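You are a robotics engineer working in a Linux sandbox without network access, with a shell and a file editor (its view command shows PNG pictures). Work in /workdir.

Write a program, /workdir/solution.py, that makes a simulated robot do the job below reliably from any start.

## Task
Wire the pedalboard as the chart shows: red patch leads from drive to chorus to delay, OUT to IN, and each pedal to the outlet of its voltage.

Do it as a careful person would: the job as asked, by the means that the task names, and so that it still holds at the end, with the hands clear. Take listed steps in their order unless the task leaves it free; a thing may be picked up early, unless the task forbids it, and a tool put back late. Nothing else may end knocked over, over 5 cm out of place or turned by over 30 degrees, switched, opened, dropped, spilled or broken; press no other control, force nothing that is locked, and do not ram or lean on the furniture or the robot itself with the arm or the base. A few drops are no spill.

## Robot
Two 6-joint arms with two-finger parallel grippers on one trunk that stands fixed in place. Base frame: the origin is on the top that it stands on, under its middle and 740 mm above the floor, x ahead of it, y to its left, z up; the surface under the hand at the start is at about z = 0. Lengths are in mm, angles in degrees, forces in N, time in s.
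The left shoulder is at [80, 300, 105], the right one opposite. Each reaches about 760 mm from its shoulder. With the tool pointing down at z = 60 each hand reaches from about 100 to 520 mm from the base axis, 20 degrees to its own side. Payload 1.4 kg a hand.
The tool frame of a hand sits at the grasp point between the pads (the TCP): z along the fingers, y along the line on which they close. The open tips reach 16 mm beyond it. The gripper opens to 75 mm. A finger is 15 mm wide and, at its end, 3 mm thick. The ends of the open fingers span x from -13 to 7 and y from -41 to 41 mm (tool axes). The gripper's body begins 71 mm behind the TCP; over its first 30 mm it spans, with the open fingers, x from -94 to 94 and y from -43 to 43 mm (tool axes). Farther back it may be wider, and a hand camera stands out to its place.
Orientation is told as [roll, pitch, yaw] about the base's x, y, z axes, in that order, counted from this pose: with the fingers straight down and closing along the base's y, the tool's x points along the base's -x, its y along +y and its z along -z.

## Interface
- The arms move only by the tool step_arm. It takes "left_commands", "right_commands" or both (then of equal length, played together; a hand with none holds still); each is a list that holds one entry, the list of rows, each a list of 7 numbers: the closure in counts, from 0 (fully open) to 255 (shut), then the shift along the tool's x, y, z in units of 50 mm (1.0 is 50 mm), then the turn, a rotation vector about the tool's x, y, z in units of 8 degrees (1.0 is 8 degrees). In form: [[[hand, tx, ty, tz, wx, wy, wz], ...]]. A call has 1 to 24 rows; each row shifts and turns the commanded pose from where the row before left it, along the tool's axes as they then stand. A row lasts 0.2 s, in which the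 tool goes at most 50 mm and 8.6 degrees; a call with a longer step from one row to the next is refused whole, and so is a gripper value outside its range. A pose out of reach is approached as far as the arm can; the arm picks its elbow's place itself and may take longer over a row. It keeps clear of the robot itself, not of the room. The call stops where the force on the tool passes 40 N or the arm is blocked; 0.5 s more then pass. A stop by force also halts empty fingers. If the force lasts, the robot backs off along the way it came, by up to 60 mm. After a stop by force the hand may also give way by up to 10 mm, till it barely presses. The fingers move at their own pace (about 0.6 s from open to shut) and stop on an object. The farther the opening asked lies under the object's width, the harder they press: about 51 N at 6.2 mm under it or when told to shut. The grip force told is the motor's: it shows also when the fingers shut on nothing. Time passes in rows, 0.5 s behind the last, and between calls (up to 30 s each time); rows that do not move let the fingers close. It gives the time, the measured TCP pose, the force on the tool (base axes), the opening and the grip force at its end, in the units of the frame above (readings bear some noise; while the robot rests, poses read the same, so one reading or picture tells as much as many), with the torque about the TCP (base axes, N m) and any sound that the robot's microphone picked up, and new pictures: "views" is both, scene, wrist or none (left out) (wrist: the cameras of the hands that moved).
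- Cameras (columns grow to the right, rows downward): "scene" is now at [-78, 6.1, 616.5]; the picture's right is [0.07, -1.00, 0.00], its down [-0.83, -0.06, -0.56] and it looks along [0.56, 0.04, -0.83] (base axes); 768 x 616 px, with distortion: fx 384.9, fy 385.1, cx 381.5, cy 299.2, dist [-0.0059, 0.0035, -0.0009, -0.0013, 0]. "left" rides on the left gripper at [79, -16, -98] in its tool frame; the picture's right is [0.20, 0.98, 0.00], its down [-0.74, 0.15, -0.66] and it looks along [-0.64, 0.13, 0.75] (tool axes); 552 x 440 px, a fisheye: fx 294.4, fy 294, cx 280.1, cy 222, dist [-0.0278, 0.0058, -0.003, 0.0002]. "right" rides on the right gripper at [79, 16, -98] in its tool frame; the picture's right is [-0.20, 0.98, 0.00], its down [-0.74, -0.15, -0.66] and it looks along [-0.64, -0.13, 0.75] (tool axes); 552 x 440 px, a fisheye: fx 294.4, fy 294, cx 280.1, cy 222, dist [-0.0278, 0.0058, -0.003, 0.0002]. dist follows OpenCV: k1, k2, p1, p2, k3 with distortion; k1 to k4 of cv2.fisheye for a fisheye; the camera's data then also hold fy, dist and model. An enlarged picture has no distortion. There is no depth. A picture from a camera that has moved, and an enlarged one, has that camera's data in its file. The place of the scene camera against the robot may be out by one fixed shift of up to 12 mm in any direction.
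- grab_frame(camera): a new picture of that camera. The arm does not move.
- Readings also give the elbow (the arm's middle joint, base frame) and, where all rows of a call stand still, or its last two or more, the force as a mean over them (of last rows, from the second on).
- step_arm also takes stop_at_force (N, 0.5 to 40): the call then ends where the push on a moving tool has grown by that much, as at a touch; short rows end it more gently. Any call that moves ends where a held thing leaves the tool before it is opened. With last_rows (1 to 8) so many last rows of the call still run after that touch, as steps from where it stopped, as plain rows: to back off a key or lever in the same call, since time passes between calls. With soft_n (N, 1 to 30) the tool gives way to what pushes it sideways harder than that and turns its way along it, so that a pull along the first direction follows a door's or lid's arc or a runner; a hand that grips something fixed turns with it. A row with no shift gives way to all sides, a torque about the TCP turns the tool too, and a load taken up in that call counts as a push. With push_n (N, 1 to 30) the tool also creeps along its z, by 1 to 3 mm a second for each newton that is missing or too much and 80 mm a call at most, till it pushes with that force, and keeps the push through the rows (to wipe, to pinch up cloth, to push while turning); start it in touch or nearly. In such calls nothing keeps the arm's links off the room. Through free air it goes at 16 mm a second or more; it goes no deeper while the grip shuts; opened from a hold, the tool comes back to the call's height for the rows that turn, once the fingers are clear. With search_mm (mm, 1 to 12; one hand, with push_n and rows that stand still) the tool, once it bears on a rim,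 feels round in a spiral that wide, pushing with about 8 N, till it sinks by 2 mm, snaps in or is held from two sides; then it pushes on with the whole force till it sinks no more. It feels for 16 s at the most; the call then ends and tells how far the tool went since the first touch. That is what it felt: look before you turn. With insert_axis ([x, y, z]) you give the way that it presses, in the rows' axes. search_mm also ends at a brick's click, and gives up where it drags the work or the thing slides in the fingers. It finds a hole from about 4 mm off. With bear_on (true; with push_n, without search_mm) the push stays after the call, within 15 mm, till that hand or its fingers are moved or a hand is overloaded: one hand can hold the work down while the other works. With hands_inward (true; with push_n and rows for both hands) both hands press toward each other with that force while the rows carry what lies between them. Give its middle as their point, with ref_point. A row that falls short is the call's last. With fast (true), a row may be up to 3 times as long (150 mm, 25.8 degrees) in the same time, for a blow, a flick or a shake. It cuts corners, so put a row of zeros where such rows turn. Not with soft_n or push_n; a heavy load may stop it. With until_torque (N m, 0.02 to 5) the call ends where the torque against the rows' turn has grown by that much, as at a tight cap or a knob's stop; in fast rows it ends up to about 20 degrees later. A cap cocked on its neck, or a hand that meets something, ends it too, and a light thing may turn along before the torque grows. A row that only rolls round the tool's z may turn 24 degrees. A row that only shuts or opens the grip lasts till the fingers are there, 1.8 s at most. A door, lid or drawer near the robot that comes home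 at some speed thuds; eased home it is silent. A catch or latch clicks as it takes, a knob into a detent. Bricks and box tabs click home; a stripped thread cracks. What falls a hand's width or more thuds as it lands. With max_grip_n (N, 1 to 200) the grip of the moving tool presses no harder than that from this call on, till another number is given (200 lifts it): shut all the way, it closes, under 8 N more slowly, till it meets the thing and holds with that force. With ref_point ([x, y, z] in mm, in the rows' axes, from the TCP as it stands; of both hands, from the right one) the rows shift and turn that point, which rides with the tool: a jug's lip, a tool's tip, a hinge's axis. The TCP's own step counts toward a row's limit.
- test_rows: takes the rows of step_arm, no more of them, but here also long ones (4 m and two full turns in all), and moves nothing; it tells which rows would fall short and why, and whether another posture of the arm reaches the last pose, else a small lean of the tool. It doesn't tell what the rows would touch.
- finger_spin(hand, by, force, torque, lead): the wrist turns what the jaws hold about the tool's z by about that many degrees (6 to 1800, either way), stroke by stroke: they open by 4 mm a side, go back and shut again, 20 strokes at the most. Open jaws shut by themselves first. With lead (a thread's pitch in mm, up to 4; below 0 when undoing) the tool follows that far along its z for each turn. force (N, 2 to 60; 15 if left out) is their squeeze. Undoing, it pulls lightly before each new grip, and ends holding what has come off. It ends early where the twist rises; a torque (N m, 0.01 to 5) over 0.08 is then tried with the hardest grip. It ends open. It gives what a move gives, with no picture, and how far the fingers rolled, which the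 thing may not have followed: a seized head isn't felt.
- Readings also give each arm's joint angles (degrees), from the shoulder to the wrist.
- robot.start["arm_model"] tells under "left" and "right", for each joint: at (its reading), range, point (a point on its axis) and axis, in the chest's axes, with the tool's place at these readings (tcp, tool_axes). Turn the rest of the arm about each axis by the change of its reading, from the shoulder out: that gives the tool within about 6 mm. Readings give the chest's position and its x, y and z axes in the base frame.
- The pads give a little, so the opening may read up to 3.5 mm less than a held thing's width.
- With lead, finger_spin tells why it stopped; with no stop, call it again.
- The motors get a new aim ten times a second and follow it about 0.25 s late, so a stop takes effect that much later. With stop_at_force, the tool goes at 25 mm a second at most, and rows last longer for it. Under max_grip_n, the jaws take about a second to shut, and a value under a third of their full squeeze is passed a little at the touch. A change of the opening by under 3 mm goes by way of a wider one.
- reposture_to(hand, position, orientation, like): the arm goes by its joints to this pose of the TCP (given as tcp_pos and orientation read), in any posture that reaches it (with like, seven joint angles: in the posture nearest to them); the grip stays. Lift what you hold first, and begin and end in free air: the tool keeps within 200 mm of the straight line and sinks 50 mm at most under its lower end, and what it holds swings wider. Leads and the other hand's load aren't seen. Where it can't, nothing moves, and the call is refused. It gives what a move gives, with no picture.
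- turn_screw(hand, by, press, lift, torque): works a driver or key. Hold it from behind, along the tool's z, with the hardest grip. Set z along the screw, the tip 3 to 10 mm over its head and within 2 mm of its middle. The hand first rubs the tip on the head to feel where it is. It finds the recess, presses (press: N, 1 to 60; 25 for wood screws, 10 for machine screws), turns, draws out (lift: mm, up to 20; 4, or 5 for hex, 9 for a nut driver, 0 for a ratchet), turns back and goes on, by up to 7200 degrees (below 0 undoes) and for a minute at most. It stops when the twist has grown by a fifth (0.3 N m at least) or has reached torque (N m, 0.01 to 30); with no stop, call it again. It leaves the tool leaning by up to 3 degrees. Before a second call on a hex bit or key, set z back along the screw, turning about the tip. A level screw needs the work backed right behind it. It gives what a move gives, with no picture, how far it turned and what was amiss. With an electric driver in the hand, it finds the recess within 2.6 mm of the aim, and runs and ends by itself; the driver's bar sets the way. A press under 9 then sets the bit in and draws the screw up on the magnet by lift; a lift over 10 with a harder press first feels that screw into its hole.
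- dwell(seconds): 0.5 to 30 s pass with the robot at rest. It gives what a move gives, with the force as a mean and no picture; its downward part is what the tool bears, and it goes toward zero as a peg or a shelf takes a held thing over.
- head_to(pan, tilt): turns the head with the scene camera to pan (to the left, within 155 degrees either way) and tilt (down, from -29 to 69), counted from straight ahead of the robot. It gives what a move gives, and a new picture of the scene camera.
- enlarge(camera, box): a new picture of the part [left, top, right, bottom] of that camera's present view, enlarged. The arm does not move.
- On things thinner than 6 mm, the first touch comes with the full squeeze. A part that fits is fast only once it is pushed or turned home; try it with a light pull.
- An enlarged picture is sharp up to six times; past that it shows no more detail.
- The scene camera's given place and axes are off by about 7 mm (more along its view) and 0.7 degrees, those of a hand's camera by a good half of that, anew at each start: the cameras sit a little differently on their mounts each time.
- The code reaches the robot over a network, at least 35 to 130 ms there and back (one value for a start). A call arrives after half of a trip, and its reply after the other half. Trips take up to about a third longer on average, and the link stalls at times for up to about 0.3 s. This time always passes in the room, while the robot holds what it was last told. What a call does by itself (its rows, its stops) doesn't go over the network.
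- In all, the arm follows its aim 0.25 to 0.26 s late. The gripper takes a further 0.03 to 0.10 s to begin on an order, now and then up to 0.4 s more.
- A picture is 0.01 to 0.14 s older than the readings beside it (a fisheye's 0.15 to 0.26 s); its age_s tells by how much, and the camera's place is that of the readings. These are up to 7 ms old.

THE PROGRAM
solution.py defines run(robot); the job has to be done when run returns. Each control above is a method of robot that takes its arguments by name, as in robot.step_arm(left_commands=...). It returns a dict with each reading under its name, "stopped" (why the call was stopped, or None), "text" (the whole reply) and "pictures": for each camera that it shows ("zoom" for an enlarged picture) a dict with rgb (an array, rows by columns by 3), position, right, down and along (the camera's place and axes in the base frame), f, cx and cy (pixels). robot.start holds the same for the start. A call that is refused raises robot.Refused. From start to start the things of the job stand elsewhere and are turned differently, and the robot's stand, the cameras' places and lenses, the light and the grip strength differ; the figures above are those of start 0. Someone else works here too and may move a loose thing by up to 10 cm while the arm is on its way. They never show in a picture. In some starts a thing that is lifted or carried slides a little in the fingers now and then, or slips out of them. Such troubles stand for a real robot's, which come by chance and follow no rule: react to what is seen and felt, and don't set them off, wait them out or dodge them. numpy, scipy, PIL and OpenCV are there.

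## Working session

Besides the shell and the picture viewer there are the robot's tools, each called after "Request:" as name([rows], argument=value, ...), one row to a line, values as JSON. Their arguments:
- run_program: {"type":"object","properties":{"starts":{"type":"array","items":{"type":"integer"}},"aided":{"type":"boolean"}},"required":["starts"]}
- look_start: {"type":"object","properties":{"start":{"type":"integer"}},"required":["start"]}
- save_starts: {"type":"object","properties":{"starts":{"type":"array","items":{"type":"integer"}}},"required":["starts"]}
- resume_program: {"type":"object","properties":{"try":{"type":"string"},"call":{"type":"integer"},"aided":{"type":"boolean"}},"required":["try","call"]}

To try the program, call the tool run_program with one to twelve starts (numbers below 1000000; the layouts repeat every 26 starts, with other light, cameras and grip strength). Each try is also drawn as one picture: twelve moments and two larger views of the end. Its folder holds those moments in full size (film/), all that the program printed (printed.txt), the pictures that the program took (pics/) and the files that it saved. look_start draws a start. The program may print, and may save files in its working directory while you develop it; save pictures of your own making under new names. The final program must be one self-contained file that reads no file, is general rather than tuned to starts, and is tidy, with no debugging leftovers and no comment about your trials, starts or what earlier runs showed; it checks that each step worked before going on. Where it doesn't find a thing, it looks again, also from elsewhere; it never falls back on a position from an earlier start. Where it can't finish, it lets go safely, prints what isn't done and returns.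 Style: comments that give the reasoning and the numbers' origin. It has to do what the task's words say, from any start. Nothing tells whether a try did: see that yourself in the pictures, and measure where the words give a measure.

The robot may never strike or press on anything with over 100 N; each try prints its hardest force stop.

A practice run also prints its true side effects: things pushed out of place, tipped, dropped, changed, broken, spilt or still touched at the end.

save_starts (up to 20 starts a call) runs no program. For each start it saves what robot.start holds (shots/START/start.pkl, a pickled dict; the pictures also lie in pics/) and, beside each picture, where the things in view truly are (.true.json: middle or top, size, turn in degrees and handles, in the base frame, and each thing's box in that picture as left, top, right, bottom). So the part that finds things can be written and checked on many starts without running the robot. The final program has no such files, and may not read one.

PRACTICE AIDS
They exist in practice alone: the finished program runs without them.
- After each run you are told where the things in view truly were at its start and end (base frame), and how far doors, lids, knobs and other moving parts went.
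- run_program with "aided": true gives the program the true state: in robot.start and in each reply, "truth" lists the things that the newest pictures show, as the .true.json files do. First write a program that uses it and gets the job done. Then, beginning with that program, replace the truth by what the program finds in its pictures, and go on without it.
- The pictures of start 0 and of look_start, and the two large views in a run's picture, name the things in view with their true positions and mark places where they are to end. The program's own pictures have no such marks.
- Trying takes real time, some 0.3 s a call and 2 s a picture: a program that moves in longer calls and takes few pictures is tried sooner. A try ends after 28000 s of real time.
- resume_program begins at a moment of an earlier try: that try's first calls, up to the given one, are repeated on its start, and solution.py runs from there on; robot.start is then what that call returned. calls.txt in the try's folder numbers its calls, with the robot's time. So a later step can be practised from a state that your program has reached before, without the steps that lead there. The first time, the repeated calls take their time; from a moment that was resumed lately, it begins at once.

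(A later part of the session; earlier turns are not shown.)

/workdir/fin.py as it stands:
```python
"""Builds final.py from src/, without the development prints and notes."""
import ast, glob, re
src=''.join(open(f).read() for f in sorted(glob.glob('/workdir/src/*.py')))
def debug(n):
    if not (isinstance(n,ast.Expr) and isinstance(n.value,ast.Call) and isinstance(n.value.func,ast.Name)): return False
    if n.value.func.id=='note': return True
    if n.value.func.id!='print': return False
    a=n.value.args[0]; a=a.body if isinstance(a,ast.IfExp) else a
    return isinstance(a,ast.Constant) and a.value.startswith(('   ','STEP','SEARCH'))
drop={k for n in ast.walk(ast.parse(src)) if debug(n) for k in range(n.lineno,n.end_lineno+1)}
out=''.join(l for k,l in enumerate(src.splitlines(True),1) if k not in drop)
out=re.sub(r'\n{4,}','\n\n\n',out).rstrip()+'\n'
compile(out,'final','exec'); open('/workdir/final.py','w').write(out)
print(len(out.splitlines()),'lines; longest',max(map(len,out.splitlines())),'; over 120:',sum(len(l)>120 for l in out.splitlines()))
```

```bash
cd /workdir && cat src/10_view.py src/20_board.py
```

```text
import itertools

import cv2
import numpy as np
from scipy.optimize import least_squares
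from scipy.spatial.transform import Rotation

X, Y, Z = np.eye(3)


def unit(v):
    return v / (np.linalg.norm(v, axis=-1, keepdims=True) + 1e-12)


def turn(rotvec_deg):
    return Rotation.from_rotvec(np.array(rotvec_deg, float), degrees=True).as_matrix()


def about(axis, degrees):
    return turn(np.multiply.outer(degrees, axis))


def turn_of(R):
    return Rotation.from_matrix(R).as_rotvec(degrees=True)


class Pose:
    """A rigid placement, or a stack of them: R holds the axes as columns, p the origin."""

    def __init__(self, R=np.eye(3), p=np.zeros(3)):
        self.R, self.p = np.array(R, float), np.array(p, float)

    def __matmul__(self, other):
        return Pose(self.R @ other.R, (self.R @ other.p[..., None])[..., 0] + self.p)

    def __call__(self, points):
        return np.asarray(points, float) @ self.R.T + self.p

    def inv(self):
        return Pose(self.R.T, -self.R.T @ self.p)

    def nudged(self, d):
        """Shifted by d[:3] mm and turned about its own origin by d[3:] degrees (outer axes)."""
        return Pose(turn(d[3:]) @ self.R, self.p + d[:3])

    def shifted(self, d):
        return Pose(self.R, self.p + d)

    def minus(self, other):
        return np.r_[self.p - other.p, turn_of(self.R @ other.R.T)]


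class View:
    """A picture with its lens, and the camera's pose: as told by the robot, and as believed."""

    def __init__(self, pic):
        self.rgb = np.asarray(pic["rgb"], np.float32)
        self.f, self.fy = pic["f"], pic.get("fy", pic["f"])
        self.cx, self.cy = pic["cx"], pic["cy"]
        self.dist, self.fisheye = pic.get("dist"), pic.get("model") == "fisheye"
        axes = np.array([pic["right"], pic["down"], pic["along"]]).T
        self.told = Pose(Rotation.from_matrix(axes).as_matrix(), pic["position"])
        self.pose = self.told

    def lens(self, c):
        """Pixels of points given in the camera's axes."""
        x, y, z, d = c[..., 0], c[..., 1], c[..., 2], self.dist
        if self.fisheye:
            r = np.hypot(x, y) + 1e-9
            t = np.arctan2(r, z)
            t2 = t * t
            k = t * (1 + t2 * (d[0] + t2 * (d[1] + t2 * (d[2] + t2 * d[3])))) / r
            x, y = x * k, y * k
        else:
            z = np.maximum(z, 1e-3)
            x, y = x / z, y / z
            if d is not None:
                r2 = x * x + y * y
                k = 1 + r2 * (d[0] + r2 * (d[1] + r2 * d[4]))
                x, y = (x * k + 2 * d[2] * x * y + d[3] * (r2 + 2 * x * x),
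                        y * k + 2 * d[3] * x * y + d[2] * (r2 + 2 * y * y))
        return np.stack([self.f * x + self.cx, self.fy * y + self.cy], -1)

    def pixels(self, points, pose=None):
        return self.lens((pose or self.pose).inv()(points))

    def inside(self, px, margin=0):
        h, w = self.rgb.shape[:2]
        u, v = px[..., 0], px[..., 1]
        ok = (u >= margin) & (u <= w - 1 - margin) & (v >= margin) & (v <= h - 1 - margin)
        if self.fisheye:                          # the corners beyond the image circle are black
            ok &= np.hypot(u - self.cx, v - self.cy) < 0.97 * self.f - margin
        return ok

    def sample(self, points, image=None):
        """The picture's values at a 2-D grid of points; NaN where it doesn't reach."""
        px = self.pixels(points).astype(np.float32)
        out = cv2.remap(self.rgb if image is None else image, px[..., 0], px[..., 1], cv2.INTER_LINEAR)
        out[~self.inside(px)] = np.nan
        return out


def enlarged(robot, camera, view, centre, size):
    """A new, enlarged picture of the pixels around `centre` in a camera's view, with that view's pose."""
    full = np.array(view.rgb.shape[1::-1])
    size = np.minimum(size, full)
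    corner = np.clip(centre - size / 2, 0, full - size)
    zoom = View(robot.enlarge(camera=camera, box=[int(v) for v in (*corner, *(corner + size))])["pictures"]["zoom"])
    zoom.pose = view.pose
    return zoom


def grid(centre, a, b, half_a, half_b, step):
    """Points of a flat patch: columns run along a, rows along b."""
    u = np.arange(-round(half_a / step), round(half_a / step) + 1) * step
    v = np.arange(-round(half_b / step), round(half_b / step) + 1) * step
    return np.asarray(centre, float) + u[None, :, None] * a + v[:, None, None] * b


def peak(score):
    """Highest value of a 2-D map, and its place (column, row) from the middle, between pixels."""
    r, c = np.unravel_index(np.argmax(score), score.shape)
    h, w = score.shape
    if not (0 < r < h - 1 and 0 < c < w - 1):
        return -1.0, np.zeros(2)

    def vertex(a, b, c_):
        return 0.5 * (a - c_) / min(a - 2 * b + c_, -1e-9)
    return score[r, c], np.array([c - (w - 1) / 2 + vertex(*score[r, c - 1:c + 2]),
                                  r - (h - 1) / 2 + vertex(*score[r - 1:r + 2, c])])


# ---------------------------------------------------------------------------------------------
# The pedalboard. All work is planned in its frame: the origin is on the table under the middle
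# of the boxes' front plane, x runs into the sockets, y to the left, z up. The sizes are the
# product's, measured in enlarged pictures against its overall length of 502 mm.
# ---------------------------------------------------------------------------------------------
DECK = 25.0                                       # top of the board under the boxes
BOARD = (-13, -253, 0), (140, 253, DECK + 3)      # its corners, with the cheeks at its ends
SOCKET_Z = 39.0
#         name      middle y  half width  depth  top   socket pitch
BOXES = {"drive": (187.0, 47.0, 114.0, 63.0, 30.0),
         "chorus": (69.0, 47.0, 114.0, 63.0, 30.0),
         "delay": (-49.0, 47.0, 114.0, 63.0, 30.0),
         "supply": (-177.0, 56.0, 80.0, 63.0, 36.0)}
PEDALS = ("drive", "chorus", "delay")
IN, POWER, OUT = 0, 1, 2                          # a pedal's sockets from left to right
SOCKETS = {(name, k): np.array([0.0, y + (1 - k) * pitch, SOCKET_Z])
           for name, (y, _, _, _, pitch) in BOXES.items() for k in range(3)}
MOUTH = np.array([0.0, 0.2, 0.45])                # a socket's axis, against where its dark disc shows
STEP = 0.25                                       # mm per pixel of a rectified patch


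def colour_maps(rgb):
    """How yellow, blue and green each pixel is (0 to 1), whatever the light's cast."""
    r, g, b = np.moveaxis(rgb + 4, -1, 0)
    top = rgb.max(-1)
    yellow = np.clip((0.34 - b / r) / 0.1, 0, 1) * (g > 0.5 * r) * (g < 1.1 * r) * (top > 50)
    blue = np.clip((b / r - 1.35) / 0.3, 0, 1) * (b > g) * (top > 50)
    green = np.clip((g / np.maximum(r, b) - 1.15) / 0.15, 0, 1) * (top > 40)
    return np.stack([yellow, blue, green]).astype(np.float32)


def colour_model():
    """Points on the pedals and just around them, the colour map (index) to read at each, and a
    weight: above zero where that colour should show, below zero where it should not."""
    model = []
    for kind, name in enumerate(PEDALS):
        y, half, depth, top, _ = BOXES[name]
        for dy in np.linspace(2 - half, half - 2, 9):
            for x, z, w in ((0, DECK + 2, 1), (0, DECK + 7, 1), (0, DECK - 2, -1), (0, DECK - 7, -1),
                            (0, top - 17, 1), (22, top, 0.5), (depth - 5, top, 0.5), (depth + 5, top, -0.5)):
                model.append((x, y + dy, z, kind, w))
        for side in (-1, 1):
            for z in (DECK + 2, DECK + 5, DECK + 8):
                model += [(0, y + side * (half + dy), z, kind, -np.sign(dy)) for dy in (-6, -2, 2, 6)]
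    model = np.array(model)
    return model[:, :3], model[:, 3].astype(int), model[:, 4] / model[:, 4].clip(0).sum()


def find_board(view):
    """The board's frame in the frame of the view's pose, to about 10 mm: the place on the table
    where a yellow, a blue and a green box stand side by side. None if there is none. The search
    ends with the arms' reach, short of where the chart shows the same three colours."""
    step, best = 4.0, (0.5, None)
    for yaw in range(-30, 31, 6):
        axes = turn(yaw * Z)
        plane = grid([420, 0, BOXES["drive"][3]], axes[:, 1], axes[:, 0], 640, 200, step)
        maps = colour_maps(np.nan_to_num(view.sample(plane)))
        fits = []
        for name, colour in zip(PEDALS, maps):    # a box of that colour, with less of it all round
            y, half, depth = np.array(BOXES[name][:3]) / step
            inner = cv2.blur(colour, (int(2 * half), int(depth)))
            outer = cv2.blur(colour, (int(2 * half) + 10, int(depth) + 10))
            fits.append(np.roll(2 * inner - outer, (-round(depth / 2 - 4), -round(y)), (0, 1)).clip(0))
        score = np.prod(fits, 0) ** (1 / 3)
        at = np.unravel_index(score.argmax(), score.shape)
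        if score[at] > best[0]:
            best = score[at], Pose(axes, plane[at] * [1, 1, 0])
    return best[1]


def coarse_register(view, sigma):
    """Move the camera's pose till the coloured boxes fall on their colours (a cross-entropy
    search). Returns the share of the model's points that then agree."""
    maps = np.stack([cv2.GaussianBlur(m, (0, 0), 1.2) for m in colour_maps(view.rgb)])
    points, kinds, weight = colour_model()
    rng, sigma = np.random.default_rng(0), np.array(sigma, float)
    mean, cov = np.zeros(6), np.diag(sigma ** 2)
    for _ in range(18):
        d = rng.multivariate_normal(mean, cov, 500)
        px = view.lens((points - (view.pose.p + d[:, None, :3])) @ (turn(d[:, 3:]) @ view.pose.R))
        ok = view.inside(px)
        u, v = np.moveaxis(np.rint(px * ok[..., None]).astype(int), -1, 0)
        agree = (maps[kinds, v, u] * ok) @ weight
        best = d[np.argsort(0.004 * ((d / sigma) ** 2).sum(1) - agree)[:50]]
        mean, cov = best.mean(0), 1.3 * np.cov(best.T) + np.diag((0.02 * sigma) ** 2)
    view.pose = view.pose.nudged(mean)
    return agree.max()


def find_wall(view):
    """The y at which the table's hue ends on the right, along a line of 650 mm; far off if it doesn't."""
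    strip = grid([-60, -620, 0], Y, X, 200, 325, 2.0)
    rgb = cv2.GaussianBlur(view.sample(strip), (0, 0), 1) + 4
    warmth = np.log(rgb[..., 0] / rgb[..., 2])
    step = np.abs(np.ma.median(np.ma.masked_invalid(warmth[:, 4:] - warmth[:, :-4]), 0)).filled(0)
    return strip[0, step.argmax() + 2, 1] if step.max() > 0.06 else -900.0


def hole_template():
    """A socket as it looks from the front: a dark disc of about 6.5 mm in a bright face."""
    r = np.linalg.norm(grid(np.zeros(3), Y, Z, 6.5, 6.5, STEP), axis=-1)
    return cv2.GaussianBlur((r > 3.2).astype(np.float32), (0, 0), 0.4 / STEP)


class Mark:
    """A flat patch of the board with a known look, which a camera can find again."""

    def __init__(self, centre, a, b, look, socket=None):
        self.centre, self.a, self.b, self.look, self.socket = np.array(centre, float), a, b, look, socket

    def find(self, view, reach, image):
        """Where the patch shows in the picture (pixel), looking up to reach mm around."""
        h, w = self.look.shape
        patch = view.sample(grid(self.centre, self.a, self.b, (w // 2) * STEP + reach,
                                 (h // 2) * STEP + reach, STEP), image)
        if np.isnan(patch).mean() > 0.25:
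            return None
        patch[np.isnan(patch)] = np.nanmedian(patch)
        value, shift = peak(cv2.matchTemplate(patch, self.look, cv2.TM_CCOEFF_NORMED))
        if value < 0.8:
            return None
        return view.pixels(self.centre + STEP * (shift[0] * self.a + shift[1] * self.b))


HOLES = [Mark(p - 0.5 * X, Y, Z, hole_template(), key) for key, p in SOCKETS.items()]   # rims stand proud


def tones(view):
    """One grey picture for holes and one for print. Holes are dark in the strongest colour
    channel; the print is white or black, which stands out best in red on every box."""
    return np.ascontiguousarray(view.rgb.max(-1)), np.ascontiguousarray(view.rgb[..., 0])


def register(views, marks, sigma, reaches=(6, 2.5)):
    """Refine the common pose of pictures from one camera place by the marks that they show.
    The believed pose counts as a weak measurement. Returns the marks found, and their pixels."""
    start, found = views[0].pose, []
    images = [tones(v) for v in views]
    d = np.zeros(6)
    for reach in reaches:
        found = [(v, m, px) for v, (holes, ink) in zip(views, images) for m in marks
                 for px in [m.find(v, reach, holes if m.socket else ink)] if px is not None]
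        if len(found) < 3:
            break

        def misses(d_):                           # in mm at the mark's distance
            pose = start.nudged(d_)
            return np.array([(v.pixels(m.centre, pose) - px) * np.linalg.norm(m.centre - pose.p) / v.f
                             for v, m, px in found])
        for scale in (5, 1.5):                    # marks are good to about 0.2 mm
            d = least_squares(lambda d_: np.r_[misses(d_).ravel() / 0.2, d_ / sigma], d,
                              loss="cauchy", f_scale=scale).x
        found = [f for f, miss in zip(found, misses(d)) if np.linalg.norm(miss) < 0.9]
        for v in views:
            v.pose = start.nudged(d)
    return found


def print_marks(views):
    """The printed labels as the scene camera shows them now, to be found by the hand cameras.
    They stay in sight when the sockets are filled."""
    spots = []
    for (name, _), p in SOCKETS.items():
        spots.append(((0, p[1], SOCKET_Z + 17.5), Y, Z, 13, 5.5))
        spots.append(((11.0, p[1], BOXES[name][3]), Y, X, 13, 7))
    marks = []
    for centre, a, b, half_a, half_b in spots:
        for view in views:
            look = view.sample(grid(centre, a, b, half_a, half_b, STEP), tones(view)[1])
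            if not np.isnan(look).any():
                marks.append(Mark(centre, a, b, cv2.GaussianBlur(look, (0, 0), 0.55 / STEP)))
                break
    return marks


def outlets_for_pedals(views):
    """Which of the supply's outlets bears the same voltage as each pedal. The prints are compared as
    pictures: they are in one type, light or dark, and up to a third larger on the supply."""
    def printed(socket, half_y, half_x):
        points = grid([11.0, SOCKETS[socket][1], BOXES[socket[0]][3]], Y, X, half_y, half_x, STEP)
        looks = [view.sample(points, tones(view)[1]) for view in views]
        return np.nan_to_num(min(looks, key=lambda look: np.isnan(look).sum()))

    def likeness(pedal, k):
        word, outlet = printed((pedal, POWER), 11, 5), printed(("supply", k), 17, 8.5)
        words = [cv2.resize(word, None, fx=scale, fy=scale) for scale in np.arange(1, 1.35, 0.03)]
        return max(np.abs(cv2.matchTemplate(outlet, w, cv2.TM_CCOEFF_NORMED)).max() for w in words)

    alike = np.array([[likeness(pedal, k) for k in range(3)] for pedal in PEDALS])
    return max(itertools.permutations(range(3)), key=lambda outlets: alike[range(3), outlets].sum())
```

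```bash
cd /workdir && cat src/40_plug.py src/50_table.py
```

```text
# ---------------------------------------------------------------------------------------------
# Plugs as the hand cameras see them. A plug's pose has its origin at the tip, and x pointing
# the way it goes in. Sizes in mm, measured in enlarged pictures.
# ---------------------------------------------------------------------------------------------
class Kind:
    def __init__(self, name, pin, pin_radius, body, radius, boot_radii, cable_radius, cable, home, grips, forces):
        self.name, self.pin, self.body, self.radius, self.cable_radius = name, pin, body, radius, cable_radius
        self.back, self.length = pin + body, pin + body + 10.0
        self.home = home                          # how deep its tip goes into a socket
        self.grips, self.forces = grips, forces
        self.cable = cable                        # its length between the boots
        # radius against distance from the tip: chamfered pin, body, rubber boot
        self.profile = np.array([(0, pin_radius - 1.3), (1.8, pin_radius), (pin, pin_radius), (pin + 0.2, radius),
                                 (self.back - 0.3, radius), (self.back, boot_radii[0]),
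                                 (self.length, boot_radii[1]), (self.length + 0.1, cable_radius)])

    def radius_at(self, s):
        return np.interp(s, *self.profile.T, left=0)


PATCH = Kind("patch", 30.0, 3.1, 34.0, 6.85, (4.1, 3.15), 2.3, 268.0, 30.0, (56, 60, 54), (12, 14, 16))
BARREL = Kind("power", 10.0, 2.7, 26.0, 5.4, (3.3, 2.4), 1.7, 520.0, 10.0, (37, 39, 35), (10, 12, 14))
CORNER = np.array([6.0, 0.0, 16.0])               # between the fingertips' corners on the camera's side (tool axes)


def plug_pose(tip, yaw):
    return Pose(about(Z, yaw), tip)


def heading(v):
    return np.degrees(np.arctan2(v[1], v[0]))


def outline(kind, eye):
    """The plug's edges as seen from `eye` (in the plug's axes): points, tangents, and weights."""
    u = unit(eye * [0, 1, 1])
    v = np.cross(X, u)
    ring = lambda a: np.cos(a) * u + np.sin(a) * v
    edges = []
    for (s0, r0), (s1, r1) in zip(kind.profile, kind.profile[1:]):
        for s in np.arange(s0 + 0.8, s1, 2.0):    # the flanks
            r = r0 + (r1 - r0) * (s - s0) / (s1 - s0)
            for side in (-1, 1):
                edges.append((*(r * ring(side * np.arccos(min(r / (eye @ u), 1))) - s * X), *X, 0.6))
    behind = eye[0] < -kind.length
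    for k, arc, weight in ((1, 0, 1.2), (3, 0, 1.0), (4, np.pi, 1.0), (5, 0, 0.7), (6, 0, 0.5)):
        s, r = kind.profile[k]                    # the rims: of each the half that shows as an edge
        for a in arc + (0 if behind else np.pi) + np.linspace(-1.3, 1.3, 13):
            edges.append((*(r * ring(a) - s * X), *ring(a + np.pi / 2), weight))
    edges = np.array(edges)
    ray = edges[:, None, :3] + unit(eye - edges[:, :3])[:, None] * np.arange(0.5, 40, 0.5)[:, None]
    shows = (np.linalg.norm(ray[..., 1:], axis=-1) > kind.radius_at(-ray[..., 0]) - 0.15).all(1)
    return edges[shows, :3], edges[shows, 3:6], edges[shows, 6]


def behind_fingers(points, eye, gap):
    """Which points (tool axes) the fingers hide: each is a wedge that widens away from its tip."""
    ray = points[:, None] + unit(eye - points)[:, None] * np.arange(1, 70, 1.0)[:, None]
    x, y, up = ray[..., 0], np.abs(ray[..., 1]) - gap / 2, CORNER[2] - ray[..., 2]
    return ((up > 0) & (y > 0) & (y < 3 + 0.4 * up) & (x < CORNER[0] + 0.3 * up) & (x > -1 - 0.75 * up)).any(1)


def edge_maps(rgb, px_per_mm):
    """Strength of edges in eight directions, from 0 to 1; brightness and its changes count little."""
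    image = cv2.GaussianBlur(np.log(rgb + 12), (0, 0), max(0.8, 0.12 * px_per_mm))
    gx, gy = (cv2.Sobel(image, cv2.CV_32F, *d) * px_per_mm / 8 for d in ((1, 0), (0, 1)))
    xx, yy, xy = (gx * gx).mean(-1), (gy * gy).mean(-1), (gx * gy).mean(-1)
    maps = []
    for a in np.arange(8) * np.pi / 8:
        c, s = np.cos(a), np.sin(a)
        across = np.sqrt(np.maximum(xx * c * c + 2 * xy * c * s + yy * s * s, 0))
        along = np.sqrt(np.maximum(xx * s * s - 2 * xy * c * s + yy * c * c, 0))
        g = np.maximum(across - along, 0)
        maps.append(g / (g + 0.3))
    return np.array(maps, np.float32)


def fit_plug(view, kind, guess, sigma, tool, gap):
    """The plug's pose that lays its outline on the picture's edges, searched around a guess.
    sigma: the guess's spread along the plug's x, y, z (mm) and in rise and heading (degrees).
    Returns the pose and the mean edge strength along the outline."""
    px_per_mm = view.f / np.linalg.norm(guess.p - view.pose.p)
    sharp = edge_maps(view.rgb, px_per_mm)
    widened = {mm: np.array([cv2.GaussianBlur(cv2.dilate(m, np.ones((2 * round(mm * px_per_mm / 2) + 1,) * 2)),
                                              (0, 0), mm * px_per_mm / 2) for m in sharp]) for mm in (2.4, 1.0, 0.4)}
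    pivot = -(kind.pin + kind.body / 2) * X
    rng, sigma = np.random.default_rng(0), np.array(sigma, float)

    def placed(d):
        R = turn(np.c_[np.zeros(len(d)), -d[:, 3], d[:, 4]])
        return guess.R @ R, guess(pivot + d[:, :3] - R @ pivot)

    def search(mean, cov, maps, count, rounds):
        R, p = placed(mean[None])
        pose = Pose(R[0], p[0])
        points, tangents, weight = outline(kind, pose.inv()(view.pose.p))
        weight = weight * ~behind_fingers((tool.inv() @ pose)(points), tool.inv()(view.pose.p), gap)
        way = view.pixels(pose(points + 0.1 * tangents)) - view.pixels(pose(points))
        bins = np.rint(np.arctan2(way[:, 0], -way[:, 1]) / (np.pi / 8)).astype(int) % 8
        for _ in range(rounds):
            d = rng.multivariate_normal(mean, cov, count)
            R, p = placed(d)
            px = view.pixels(points @ R.transpose(0, 2, 1) + p[:, None])
            ok = view.inside(px)
            u, v = np.moveaxis(np.rint(px * ok[..., None]).astype(int), -1, 0)
            strength = (maps[bins, v, u] * ok) @ weight / max(weight.sum(), 1)
            score = strength - 0.004 * ((d / sigma) ** 2).sum(1)
            order = np.argsort(-score)[:25]
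            mean, cov = d[order].mean(0), 1.5 * np.cov(d[order].T) + np.diag((0.015 * sigma) ** 2)
        return score[order[0]], strength[order[0]], mean, cov

    results = []
    for slide in (0, -1, 1, -2, 2):               # rims can be taken for one another, so start at several places
        mean, cov = slide * 0.8 * sigma * [1, 0, 0, 0, 0], np.diag((sigma * [0.5, 1, 1, 1, 1]) ** 2)
        for maps, count, rounds in ((widened[2.4], 700, 2 * (sigma[1] > 2)), (widened[1.0], 700, 3), (widened[0.4], 300, 3), (sharp, 200, 5)):
            if rounds:
                score, strength, mean, cov = search(mean, cov, maps, count, rounds)
        results.append((score, strength, mean))
    _, strength, mean = max(results, key=lambda r: r[0])
    R, p = placed(mean[None])
    return Pose(R[0], p[0]), strength


def fingertip_shift(view, gap):
    """How far the fingertips show from where they should be, in a picture whose pose is in tool
    axes; their known distance gives the depth. None if they aren't seen against a plain ground."""
    tips = []
    for side in (-1, 1):
        centre = CORNER + side * (gap / 2 + 1.5) * Y      # a tip is 3 mm thick
        out = unit(np.cross(Y, centre - view.pose.p))
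        points = grid(centre, Y, out * np.sign(out[2]), 15, 15, 0.1)
        image = np.nan_to_num(view.sample(points).max(-1))
        dark = image < 0.6 * np.percentile(image[:30], 5) + 0.4 * np.median(image[-150:])
        labels = cv2.connectedComponents(dark.astype(np.uint8))[1]
        if not dark[0].any():
            return None
        rows, cols = np.nonzero(labels == np.bincount(labels[0][dark[0]]).argmax())
        end = cols[(rows > rows.max() - 12) & (rows < rows.max() - 4)]
        if rows.max() > len(image) - 5 or not len(end) or np.ptp(end) > 55:
            return None
        tips.append(points[rows.max(), 0] + 0.1 * end.mean() * Y)
    span = tips[1] - tips[0]
    shift = view.pose.p + (np.mean(tips, 0) - view.pose.p) * (gap + 3) / np.linalg.norm(span) - CORNER
    return shift if np.hypot(span[0], span[2]) < 1.5 and np.linalg.norm(shift) < 30 else None


# ---------------------------------------------------------------------------------------------
# The table from above: where plugs lie, and which cable joins which
# ---------------------------------------------------------------------------------------------
TABLE = grid([-30, -60, 4.0], Y, X, 500, 310, 1.0)        # all that the arms reach, at a cable's top
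LINK = 5.0                                        # mm between the points of a traced cable
UNTRACED = 14.0                                   # the cost of no trace at all; clear ones cost 2 to 6
CERTAIN = 14.0                                    # log odds that nothing is taken to be surer than


def turn_between(a, b):
    return np.abs((a - b + 180) % 360 - 180)


def apart(points, others):
    """Each point's distance to the nearest of the others."""
    return np.linalg.norm(points[:, None] - others, axis=-1).min(1)


def ramp(value, none, full):
    return np.clip((value - none) / (full - none), 0, 1)


def disc(size):
    return cv2.getStructuringElement(cv2.MORPH_ELLIPSE, (size, size))


def cells(points):
    """Row and column of points in a map of TABLE."""
    at = np.rint(np.asarray(points)[..., :2] - TABLE[0, 0, :2]).astype(int)
    return at[..., 0].clip(0, TABLE.shape[0] - 1), at[..., 1].clip(0, TABLE.shape[1] - 1)


def paint(image, points, width, value):
    cv2.polylines(image, [np.stack(cells(points)[::-1], -1)], False, value, int(width))


def way_of(yaw):
    a = np.radians(yaw)
    return np.stack([np.cos(a), np.sin(a)], -1)


class Lying:
    """A plug on the table, or a stack of them: the middle of its body, its heading, and how well it matched."""

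    def __init__(self, kind, middle, yaw, score=1.0):
        self.kind, self.middle, self.yaw, self.score = kind, np.array(middle, float)[..., :2], yaw, score

    def at(self, s):
        """The point of its axis that lies s mm behind the tip."""
        return self.middle + (self.kind.pin + self.kind.body / 2 - np.asarray(s))[..., None] * way_of(self.yaw)

    @property
    def pose(self):
        return plug_pose(self.at(0) @ [X, Y] + self.kind.radius * Z, self.yaw)


# What a plug looks like from above. Each test names a map, a range behind the tip, some distances
# from the axis (mm), whether the map is high (1) or low (0) there, and how much of the match is
# lost where the worse and the better side fail it. A power plug is known by its outline if it lies
# alone, or by its bright pin, which shows unless it points away from the camera.
BLACK_BODY = [("solid", (12, 34), (0, 2, 3.8), 1, 1, 0), ("solid", (12, 16), (3.5,), 1, 0.5, 0),
              ("solid", (30, 34), (3.5,), 1, 0.4, 0), ("black", (38, 54), (0,), 1, 0.6, 0),
              ("hidden", (12, 34), (0,), 0, 1, 0)]
LOOKS = {
    BARREL: [BLACK_BODY + [("solid", (-8, 2), (0, 3), 0, 0.7, 0), ("solid", (-2, 4), (5.5,), 0, 0.3, 0.3),
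                           ("solid", (12, 34), (9,), 0, 0.3, 0.4), ("solid", (41, 51), (6,), 0, 0.3, 0.3)],
             BLACK_BODY + [("metal", (3, 7), (0,), 1, 0.7, 0), ("solid", (1, 7), (0,), 0, 0.6, 0),
                           ("metal", (1, 7), (7,), 0, 0.1, 0.6), ("solid", (12, 34), (8,), 0, 0.04, 0.2),
                           ("solid", (39, 49), (5.5,), 0, 0.04, 0.1), ("solid", (1, 7), (5,), 0, 0.04, 0.1)]],
    PATCH: [[("red", (66, 84), (0, 1.5), 1, 0.6, 0), ("red", (66, 72), (2.7,), 1, 0.4, 0),
             ("red", (66, 80), (6.5,), 0, 0.15, 0.3), ("red", (4, 60), (0, 3), 0, 1, 0), ("solid", (34, 60), (0, 3), 0, 0.6, 0),
             ("hidden", (20, 60), (0,), 0, 0.6, 0), ("edge", (32, 62), (7,), 1, 0.3, 0.4),
             ("edge", (2, 28), (3.1,), 1, 0.3, 0.4)]]}


class Overhead:
    """Maps of the table's plane, put together from pictures; the earlier ones are the sharper."""

    def __init__(self, views):
        rgb = np.zeros(TABLE.shape, np.float32)
        for view in views[::-1]:
            part = view.sample(TABLE)
            rgb = np.where(np.isnan(part), rgb, part)
        self.rgb = rgb = rgb + 3
        # The bare table is what has the prevailing hue. All else is judged against its local colour.
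        tint = np.log(cv2.blur(rgb, (3, 3)) / np.median(rgb[rgb[..., 0] > 3][::7], 0))
        bare = ((np.ptp(tint, axis=-1) < 0.3) & (np.abs(tint[..., 0]) < 0.6)).astype(np.float32)
        table = ((cv2.blur(rgb * bare[..., None], (61, 61)) + 0.01 * rgb[bare > 0][::7].mean(0))
                 / (cv2.blur(bare, (61, 61))[..., None] + 0.01))
        ratio, hue = rgb / table, np.array([2, 0, -1], np.float32)
        warmth = (rgb @ hue) / (table @ hue)      # about 0.15 on black, grey highlights included, and 0.6 in shadows
        self.maps = {"black": ramp(warmth, 0.62, 0.42),
                     "solid": cv2.morphologyEx(ramp(warmth, 0.5, 0.32), cv2.MORPH_CLOSE, disc(3)),
                     "metal": cv2.dilate(ramp(ratio[..., 2], 0.6, 0.95) * ramp(ratio[..., 2] / ratio[..., 0], 1.05, 1.3), disc(3)),
                     "red": ramp(ratio[..., 0] / ratio[..., 1], 1.45, 1.95) * (ratio[..., 0] > 0.25),
                     "hidden": cv2.dilate(cv2.erode(1 - bare, disc(39)), disc(55)) * (1 - bare)}    # board, robot, unseen
        self.eye = views[0].pose.p
        corners = self.shows_at(np.array(list(itertools.product(*np.transpose(BOARD)))))
        self.board = cv2.fillConvexPoly(0 * bare, cv2.convexHull(np.stack(cells(corners)[::-1], -1)), 1) > 0
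        self.maps["hidden"][self.board] = 1
        shade = cv2.GaussianBlur(np.log(rgb.mean(-1)), (0, 0), 0.6)
        self.slope = np.dstack(np.gradient(shade))
        self.claimed = np.zeros_like(bare)        # cables that are accounted for

    def shows_at(self, points):
        """Where points above the table show in the maps."""
        return self.eye + (points - self.eye) * (self.eye[2] - TABLE[0, 0, 2]) / (self.eye[2] - points[..., 2:])

    def match(self, kind, middles, yaws):
        """How well plugs with these middles and headings agree with the maps, from 0 to 1."""
        ahead, aside = way_of(yaws)[:, None], way_of(yaws + 90)[:, None]

        def passes(name, span, offsets, high, worse, better):
            s, t = (a.reshape(-1, 1) for a in np.meshgrid(np.arange(span[0], span[1] + 1, 2.0), offsets))
            axis = middles[:, None] + (kind.pin + kind.body / 2 - s) * ahead
            at = cells([axis + t * aside, axis - t * aside])
            if name == "edge":
                value = np.abs((self.slope[at] * aside).sum(-1))
                value = np.minimum((value / (value + 0.04)).mean(-1) / 0.75, 1)
            else:
                value = self.maps[name][at].mean(-1)
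            return 1 - np.array([better, worse]) @ np.sort(np.abs(high - value), 0)
        return np.max([np.prod([passes(*test) for test in look], 0) for look in LOOKS[kind]], 0)

    def plugs(self, kind, least=0.5):
        """All that looks like a plug of this kind."""
        free = self.maps["hidden"] == 0
        if kind is BARREL:                        # its body is thicker than a cable
            seeds = (cv2.erode(self.maps["solid"], disc(7)) > 0.5) & free
        else:                                     # its boot is red, 22 mm behind the body's middle
            seeds = (cv2.erode(self.maps["red"], disc(3)) > 0.5) & free
        seeds = TABLE[::2, ::2, :2][seeds[::2, ::2]]
        if not len(seeds):
            return []
        yaws = np.tile(np.arange(-180, 180, 8.0), len(seeds))
        middles = np.repeat(seeds, 45, 0) + (kind is PATCH) * 22 * way_of(yaws)
        scores = np.concatenate([self.match(kind, middles[k:k + 20000], yaws[k:k + 20000])
                                 for k in range(0, len(yaws), 20000)])
        rng, found = np.random.default_rng(0), []
        while scores.max() > least - 0.25 and len(found) < 14:
            best = np.r_[middles[scores.argmax()], yaws[scores.argmax()]]
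            scores[np.linalg.norm(middles - best[:2], axis=1) < 9] = 0
            for spread in (1.0, 0.6, 0.4):
                tries = best + spread * rng.normal(0, [2, 2, 4], (300, 3))
                fit = self.match(kind, tries[:, :2], tries[:, 2])
                best = tries[np.argsort(-fit)[:12]].mean(0)
            lean = (self.shows_at(np.r_[best[:2], kind.radius]) - best)[:2]       # its axis is above a cable's top
            found.append(Lying(kind, best[:2] - lean, best[2], fit.max()))
        return [plug for plug in found if plug.score > least]

    def traces(self, kind, start, ends):
        """Follow the cable from one plug's boot by a beam search. For each of the other plugs: the
        cost of the best smooth line of a cable's length that ends there, and that line. Last comes
        the best line with no set end, as far as the cable shows."""
        cable = np.minimum(cv2.GaussianBlur(self.maps["red" if kind is PATCH else "black"], (0, 0), 1.0) / 0.85, 1)
        missing = np.where(self.maps["hidden"] > 0, 0.45 - 0.2 * cable, np.maximum(1 - cable, 0.25 * self.claimed))
        bends = np.array([-24, -17, -11, -6, -2.5, 0, 2.5, 6, 11, 17, 24])
        offsets = np.repeat(np.arange(-2, 3.0), 5)[:, None] * way_of(start.yaw + 90)
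        at, yaw = start.at(kind.length) + offsets, start.yaw + 180 + np.tile(np.arange(-10, 11.0, 5), 5)
        bend, cost, history = np.zeros(25), np.zeros(25), [(at, np.zeros(25, int))]

        def line_to(index, steps):
            line = []
            for points, parents in history[steps::-1]:
                line.append(points[index])
                index = parents[index]
            return np.array(line[::-1])

        results = [(np.inf, None)] * len(ends)
        for n in range(1, int(1.15 * kind.cable / LINK)):
            parent, change = np.repeat(np.arange(len(at)), len(bends)), np.tile(bends, len(at))
            yaw = yaw[parent] + change
            stride = LINK * way_of(yaw)
            at = at[parent] + stride
            cost = (cost[parent] + (missing[cells(at)] + missing[cells(at - stride / 2)]) / 2
                    + (change / 40) ** 2 + ((change - bend[parent]) / 40) ** 2)
            order = np.argsort(cost)
            state = np.rint(np.c_[at / 2, yaw % 360 / 8][order]) @ [1e6, 1e3, 1]
            keep = order[np.sort(np.unique(state, return_index=True)[1])[:700]]
            at, yaw, bend, cost = at[keep], yaw[keep], change[keep], cost[keep]
            history.append((at, parent[keep]))
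            short = abs(n * LINK / kind.cable - 1)
            for k, end in enumerate(ends if short < 0.2 else []):
                total = (cost + (np.linalg.norm(at - end.at(kind.length), axis=1) / 4) ** 2
                         + (turn_between(yaw, end.yaw) / 25) ** 2 + (short / 0.06) ** 2)
                if total.min() < results[k][0]:
                    results[k] = total.min(), line_to(total.argmin(), n)
        line = line_to(0, int(0.95 * kind.cable / LINK))
        shown = np.cumsum(0.2 - missing[cells(line)])
        return results + [(np.inf, line[:shown.argmax() + 1])]

    def stray_cable(self, kind, known):
        """A line along the largest piece of cable that leads to none of the known ends; it starts
        where that lies most in the open, and goes the way that it shows for longer."""
        taken = ((self.claimed > 0) | (self.maps["hidden"] > 0)).astype(np.uint8)
        for end in known:
            paint(taken, np.r_[[end.seen.at(0)], end.cable], 4, 1)
        clear = cv2.distanceTransform(1 - taken, cv2.DIST_L2, 3)
        cable = (self.maps["red" if kind is PATCH else "solid"] > 0.5) & (clear > 6)
        parts = cv2.connectedComponents(cable.astype(np.uint8))[1]
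        sizes = np.bincount(parts[cable], minlength=1)
        if sizes.max() < 100 * kind.cable_radius:         # a piece under 50 mm
            return []
        piece = parts == sizes.argmax()
        points = TABLE[piece][:, :2]
        near = points[np.linalg.norm(points - points[clear[piece].argmax()], axis=1) < 8]
        along = heading(np.linalg.eigh(np.cov(near.T))[1][:, 1])
        starts = [Lying(kind, near.mean(0) + (kind.body / 2 + 10) * way_of(yaw), yaw) for yaw in (along, along + 180)]
        return max((self.traces(kind, start, [])[0][1] for start in starts), key=len)


class End:
    """One plug of a lead: in a socket, or else where it was last seen lying."""

    def __init__(self, kind):
        self.kind, self.mate, self.socket, self.seen, self.cable = kind, None, None, None, None
        self.places = []                          # where it lay, or should have got to
        self.stirred = self.laid = False          # since then, has its lead been touched? Was it laid there by hand?
        self.sureness = 0.0                       # log odds that its mate is the right one
        self.traced = UNTRACED                    # the cost of the trace to its mate
        self.caught = False                       # does the board hold its cable?
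        self.home = False                         # is it known to sit all the way in its socket?
        self.tried = []                           # the moves made with it so far

    def unplug(self):
        self.places, self.stirred = [Lying(self.kind, SOCKETS[self.socket] - 70 * X, 0.0)], True
        self.socket, self.home, self.cable = None, False, None


def distinct(plugs):
    """The best first; of two that share a body or a boot, only the better."""
    kept = []
    for plug in sorted(plugs, key=lambda p: -p.score):
        own = plug.at(np.linspace(plug.kind.pin + 6, plug.kind.length, 9))
        if all(np.sort(apart(own, p.at(np.arange(0, p.kind.length + 20, 2.0))))[2] > 5.5 for p in kept):
            kept.append(plug)
    return kept


def pairings(ends):
    """All ways to pair these off."""
    if not ends:
        return [frozenset()]
    return [rest | {frozenset((ends[0], mate))} for mate in ends[1:]
            for rest in pairings([end for end in ends[1:] if end is not mate])]


def unlike(end, plug):
    """How much speaks against a plug in sight being this end. Costs are in units of log odds, here
    from how far plugs stray: left alone mostly under 4 mm, laid down 10 to 50, else up to 200."""
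    cost = 25 * max(0.88 - plug.score, 0)
    if end.places:
        moved = min(np.linalg.norm(plug.middle - p.middle) + turn_between(plug.yaw, p.yaw) / 4 for p in end.places)
        cost += min(moved / 4, 1.5 if end.stirred else 5) + min(moved / 15, 3) * end.laid + moved / 60
    return cost


def against_cable(found, traced):
    """What speaks against two plugs being mates, from the costs of the traces between them; the
    last row is for a plug out of sight. A trace says little, since it can change cables where they
    cross, and get lost in a curl. At a pinch, the two plugs of a lead lie close."""
    joined = np.pad(np.minimum(np.minimum(traced, traced.T), UNTRACED), (0, 1), constant_values=UNTRACED)
    for (i, a), (j, b) in itertools.permutations(enumerate(found), 2):
        joined[i, j] += min(np.linalg.norm(a.middle - b.middle) / 30, 3.5)
    return 0.45 * joined


def share_out(free, anchors, found, joined, beliefs, finished):
    """Which of the found plugs is which free end (-1: not in sight), and which ends are mates.
    All ways are tried. joined: what speaks against a cable between two plugs, the anchors last.
    beliefs: what spoke against each pairing so far; it is brought up to date. Thus plugs that
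    can't be told apart in a heap leave their pairing open, till a cable shows clearly."""
    ends = free + anchors
    ways = np.array([way + tuple(range(len(found), len(found) + len(anchors)))
                     for way in itertools.product(range(-1, len(found)), repeat=len(free))
                     if len(set(way) - {-1}) == len(way) - way.count(-1)])
    column = dict(zip(ends, ways.T))
    own = sum(np.array([unlike(end, plug) for plug in found] + [10.0])[column[end]] for end in free)
    known = {pairing: min([cost for old, cost in beliefs.items() if pairing <= old], default=CERTAIN * bool(beliefs))
             for pairing in pairings(ends) if not any(pair <= set(anchors) for pair in pairing)}
    costs = {pairing: own + cost + sum(joined[column[a], column[b]] for a, b in pairing) for pairing, cost in known.items()}
    likeliest = min(costs, key=lambda pairing: costs[pairing].min())
    best, least = ways[costs[likeliest].argmin()], costs[likeliest].min()
    beliefs.clear()
    for row in np.flatnonzero((np.sort(ways) == np.sort(best)).all(1)):       # the same plugs under other names
        name = {ends[i]: ends[j] for i, j in zip(np.argsort(ways[row], kind="stable"), np.argsort(best, kind="stable"))}
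        for pairing, cost in costs.items():
            renamed = frozenset(frozenset(map(name.get, pair)) for pair in pairing) | finished
            beliefs[renamed] = min(beliefs.get(renamed, CERTAIN), cost[row] - least)
    for pair in likeliest:
        for end, mate in itertools.permutations(pair):
            end.mate = mate
            end.sureness = min([cost for pairing, cost in beliefs.items() if pair not in pairing], default=CERTAIN)
    return dict(zip(ends, best))


def identify(overhead, ends, plugged, beliefs, closer=()):
    """Tell which of the plugs in sight is which end, by where the ends were before, and which are
    mates, by their cables. `plugged` maps the ends that are in sockets to how they show from above.
    closer: maps from the hand cameras, which may show more plugs."""
    kind, free = ends[0].kind, [end for end in ends if end not in plugged]
    found = [p for p in distinct([p for maps in (overhead, *closer) for p in maps.plugs(kind)])
             if all(np.linalg.norm(p.middle - q.middle) > 14 or turn_between(p.yaw, q.yaw) > 20
                    for q in plugged.values())][:len(free) + 2]
    finished = [pair for pair in itertools.combinations(plugged, 2) if pair[0].mate is pair[1]]
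    for end, mate in finished:                    # their cables lead to no loose plug
        cost, line = overhead.traces(kind, plugged[end], [plugged[mate]])[0]
        if cost < 20:
            paint(overhead.claimed, line, 4, 1)
    anchors = [end.mate for end in free if end.mate in plugged]
    starts = found + [plugged[end] for end in anchors]
    traces = [overhead.traces(kind, start, starts) for start in starts]
    joined = np.array([[t[0] for t in row[:-1]] for row in traces]).reshape(len(starts), len(starts))
    index = share_out(free, anchors, found, against_cable(found, joined), beliefs, frozenset(map(frozenset, finished)))
    for end, i in index.items():
        j = index[end.mate]
        end.seen, end.cable = starts[i] if i >= 0 else None, None
        if i >= 0:
            end.places, end.stirred, end.laid = [end.seen], False, False
            options = [(UNTRACED, traces[i][-1][1], 1)] + [(*traces[i][j], 1), (*traces[j][i], -1)] * int(j >= 0)
            end.traced, line, way = min(options, key=lambda option: option[0])
            end.cable = line[::way]
```

```bash
cd /workdir && python fin.py && awk 'length>120 {print FILENAME":"FNR": "length": "$0}' final.py
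```

```text
2367 lines; longest 142 ; over 120: 27
final.py:417: 122:         self.berth = tool_pose([310, 330 * self.out, 260], 7 * self.out, 35)      # it hides nothing from the scene camera
final.py:578: 124:             command = np.clip(q + part + self.lead * self.lag + self.bias + self.trim, *(self.chain.limits + [0.7, -0.7]).T)
final.py:624: 127:         return enlarged(self.robot, self.side, self.lens, (px.min(0) + px.max(0)) / 2, max(110, np.ptp(px, axis=0).max() + 50))
final.py:741: 142:         for maps, count, rounds in ((widened[2.4], 700, 2 * (sigma[1] > 2)), (widened[1.0], 700, 3), (widened[0.4], 300, 3), (sharp, 200, 5)):
final.py:843: 128:              ("red", (66, 80), (6.5,), 0, 0.15, 0.3), ("red", (4, 60), (0, 3), 0, 1, 0), ("solid", (34, 60), (0, 3), 0, 0.6, 0),
final.py:866: 131:                      "metal": cv2.dilate(ramp(ratio[..., 2], 0.6, 0.95) * ramp(ratio[..., 2] / ratio[..., 0], 1.05, 1.3), disc(3)),
final.py:868: 122:                      "hidden": cv2.dilate(cv2.erode(1 - bare, disc(39)), disc(55)) * (1 - bare)}    # board, robot, unseen
final.py:1053: 124:     costs = {pairing: own + cost + sum(joined[column[a], column[b]] for a, b in pairing) for pairing, cost in known.items()}
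final.py:1201: 128:         options = [(arm, tool_pose([*(place + 30 * way_of(yaw)), 130], yaw)) for arm in self.arms for yaw in range(-90, 91, 30)]
final.py:1240: 125:                 view = enlarged(self.robot, "scene", self.scene, self.scene.pixels([-20, y, SOCKET_Z]), np.array([128, 103]))
final.py:1520: 123:     for height in (-2, -5, -8):                   # till the table holds it back; far from the board the model errs by 5 mm
final.py:1827: 125:         starts = plug.at(np.arange(0, self.kind.back + 3, 2.0)) + np.array([-3, 0, 3])[:, None, None] * way_of(plug.yaw + 90)
final.py:1830: 121:         foreign = self.others & (distances(self.bench.overhead.board) > 12)       # the board and its shadow are dark too
final.py:1854: 126:                 turned = Lying(kind, plug.at(s) + (s - kind.pin - kind.body / 2) * way_of(plug.yaw + askew), plug.yaw + askew)
final.py:1887: 123:         spots = np.array(list(itertools.product(range(-70, -300, -15), range(-440, 300, 15), range(-100, 101, 20))), float)
final.py:1920: 123:         doubled = (np.linalg.norm(line[:, None] - line, axis=-1) < 7).sum(1) > 4      # there both strands would be pinched
final.py:1929: 125:             swing = np.degrees(2 * np.arctan(np.tan(np.radians(askew / 2)) * np.exp(-lengths / np.linalg.norm(rod)))) - askew
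final.py:1931: 126:             middles = np.where(taut[:, None], pinch + pulls - np.linalg.norm(rod) * way_of(heading(rod) + swing), plug.middle)
final.py:1941: 134:                     + self.reach_of_cable(pinch + pulls, rest) + self.bench.missed(pinch) + self.over_loops(pinch + pulls) + doubts[i]
final.py:1947: 127:                 cost += self.awkward(free, mates) + np.maximum(0, 30 - np.linalg.norm(mates.middle - plugs.middle, axis=1)) / 2
final.py:1967: 127:         chords = chords[(np.abs(chords[:, 1]) > np.maximum(60, np.abs(chords[:, 0]))) & (np.linalg.norm(chords, axis=1) < 380)]
final.py:1976: 124:         cost = (np.minimum(self.awkward(free, laid), 6 + Ground(bench, self.end).awkward(free, laid))     # or one move more
final.py:1988: 123:         cost = (cost[k] + 3 * (1 - shares) + toll(slack - 4) + np.maximum(0, 25 - ground[cells(paths[:, 3:-1])].min(1)) / 6
final.py:2078: 122:     return Move(0, "tow", end, bench.right, tools, opening=25, spot=Lying(BARREL, tools[1].p + 170 * unit(X + Y / 2), 25))
final.py:2196: 122:     places = [end.mate.cable[-1] for end in lost if end.mate.seen] + [end.places[-1].middle for end in lost if end.places]
final.py:2198: 132:         places += [np.array(place) for place in itertools.product((-200.0, -80.0), (150, 0, -150, -300))] + [np.array([90.0, -340])]
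final.py:2254: 125:             spot = next((carry.spot for carry in Ground(bench, end, move.socket).carries(0, arm, arm.pose, move.held)), plug)
```

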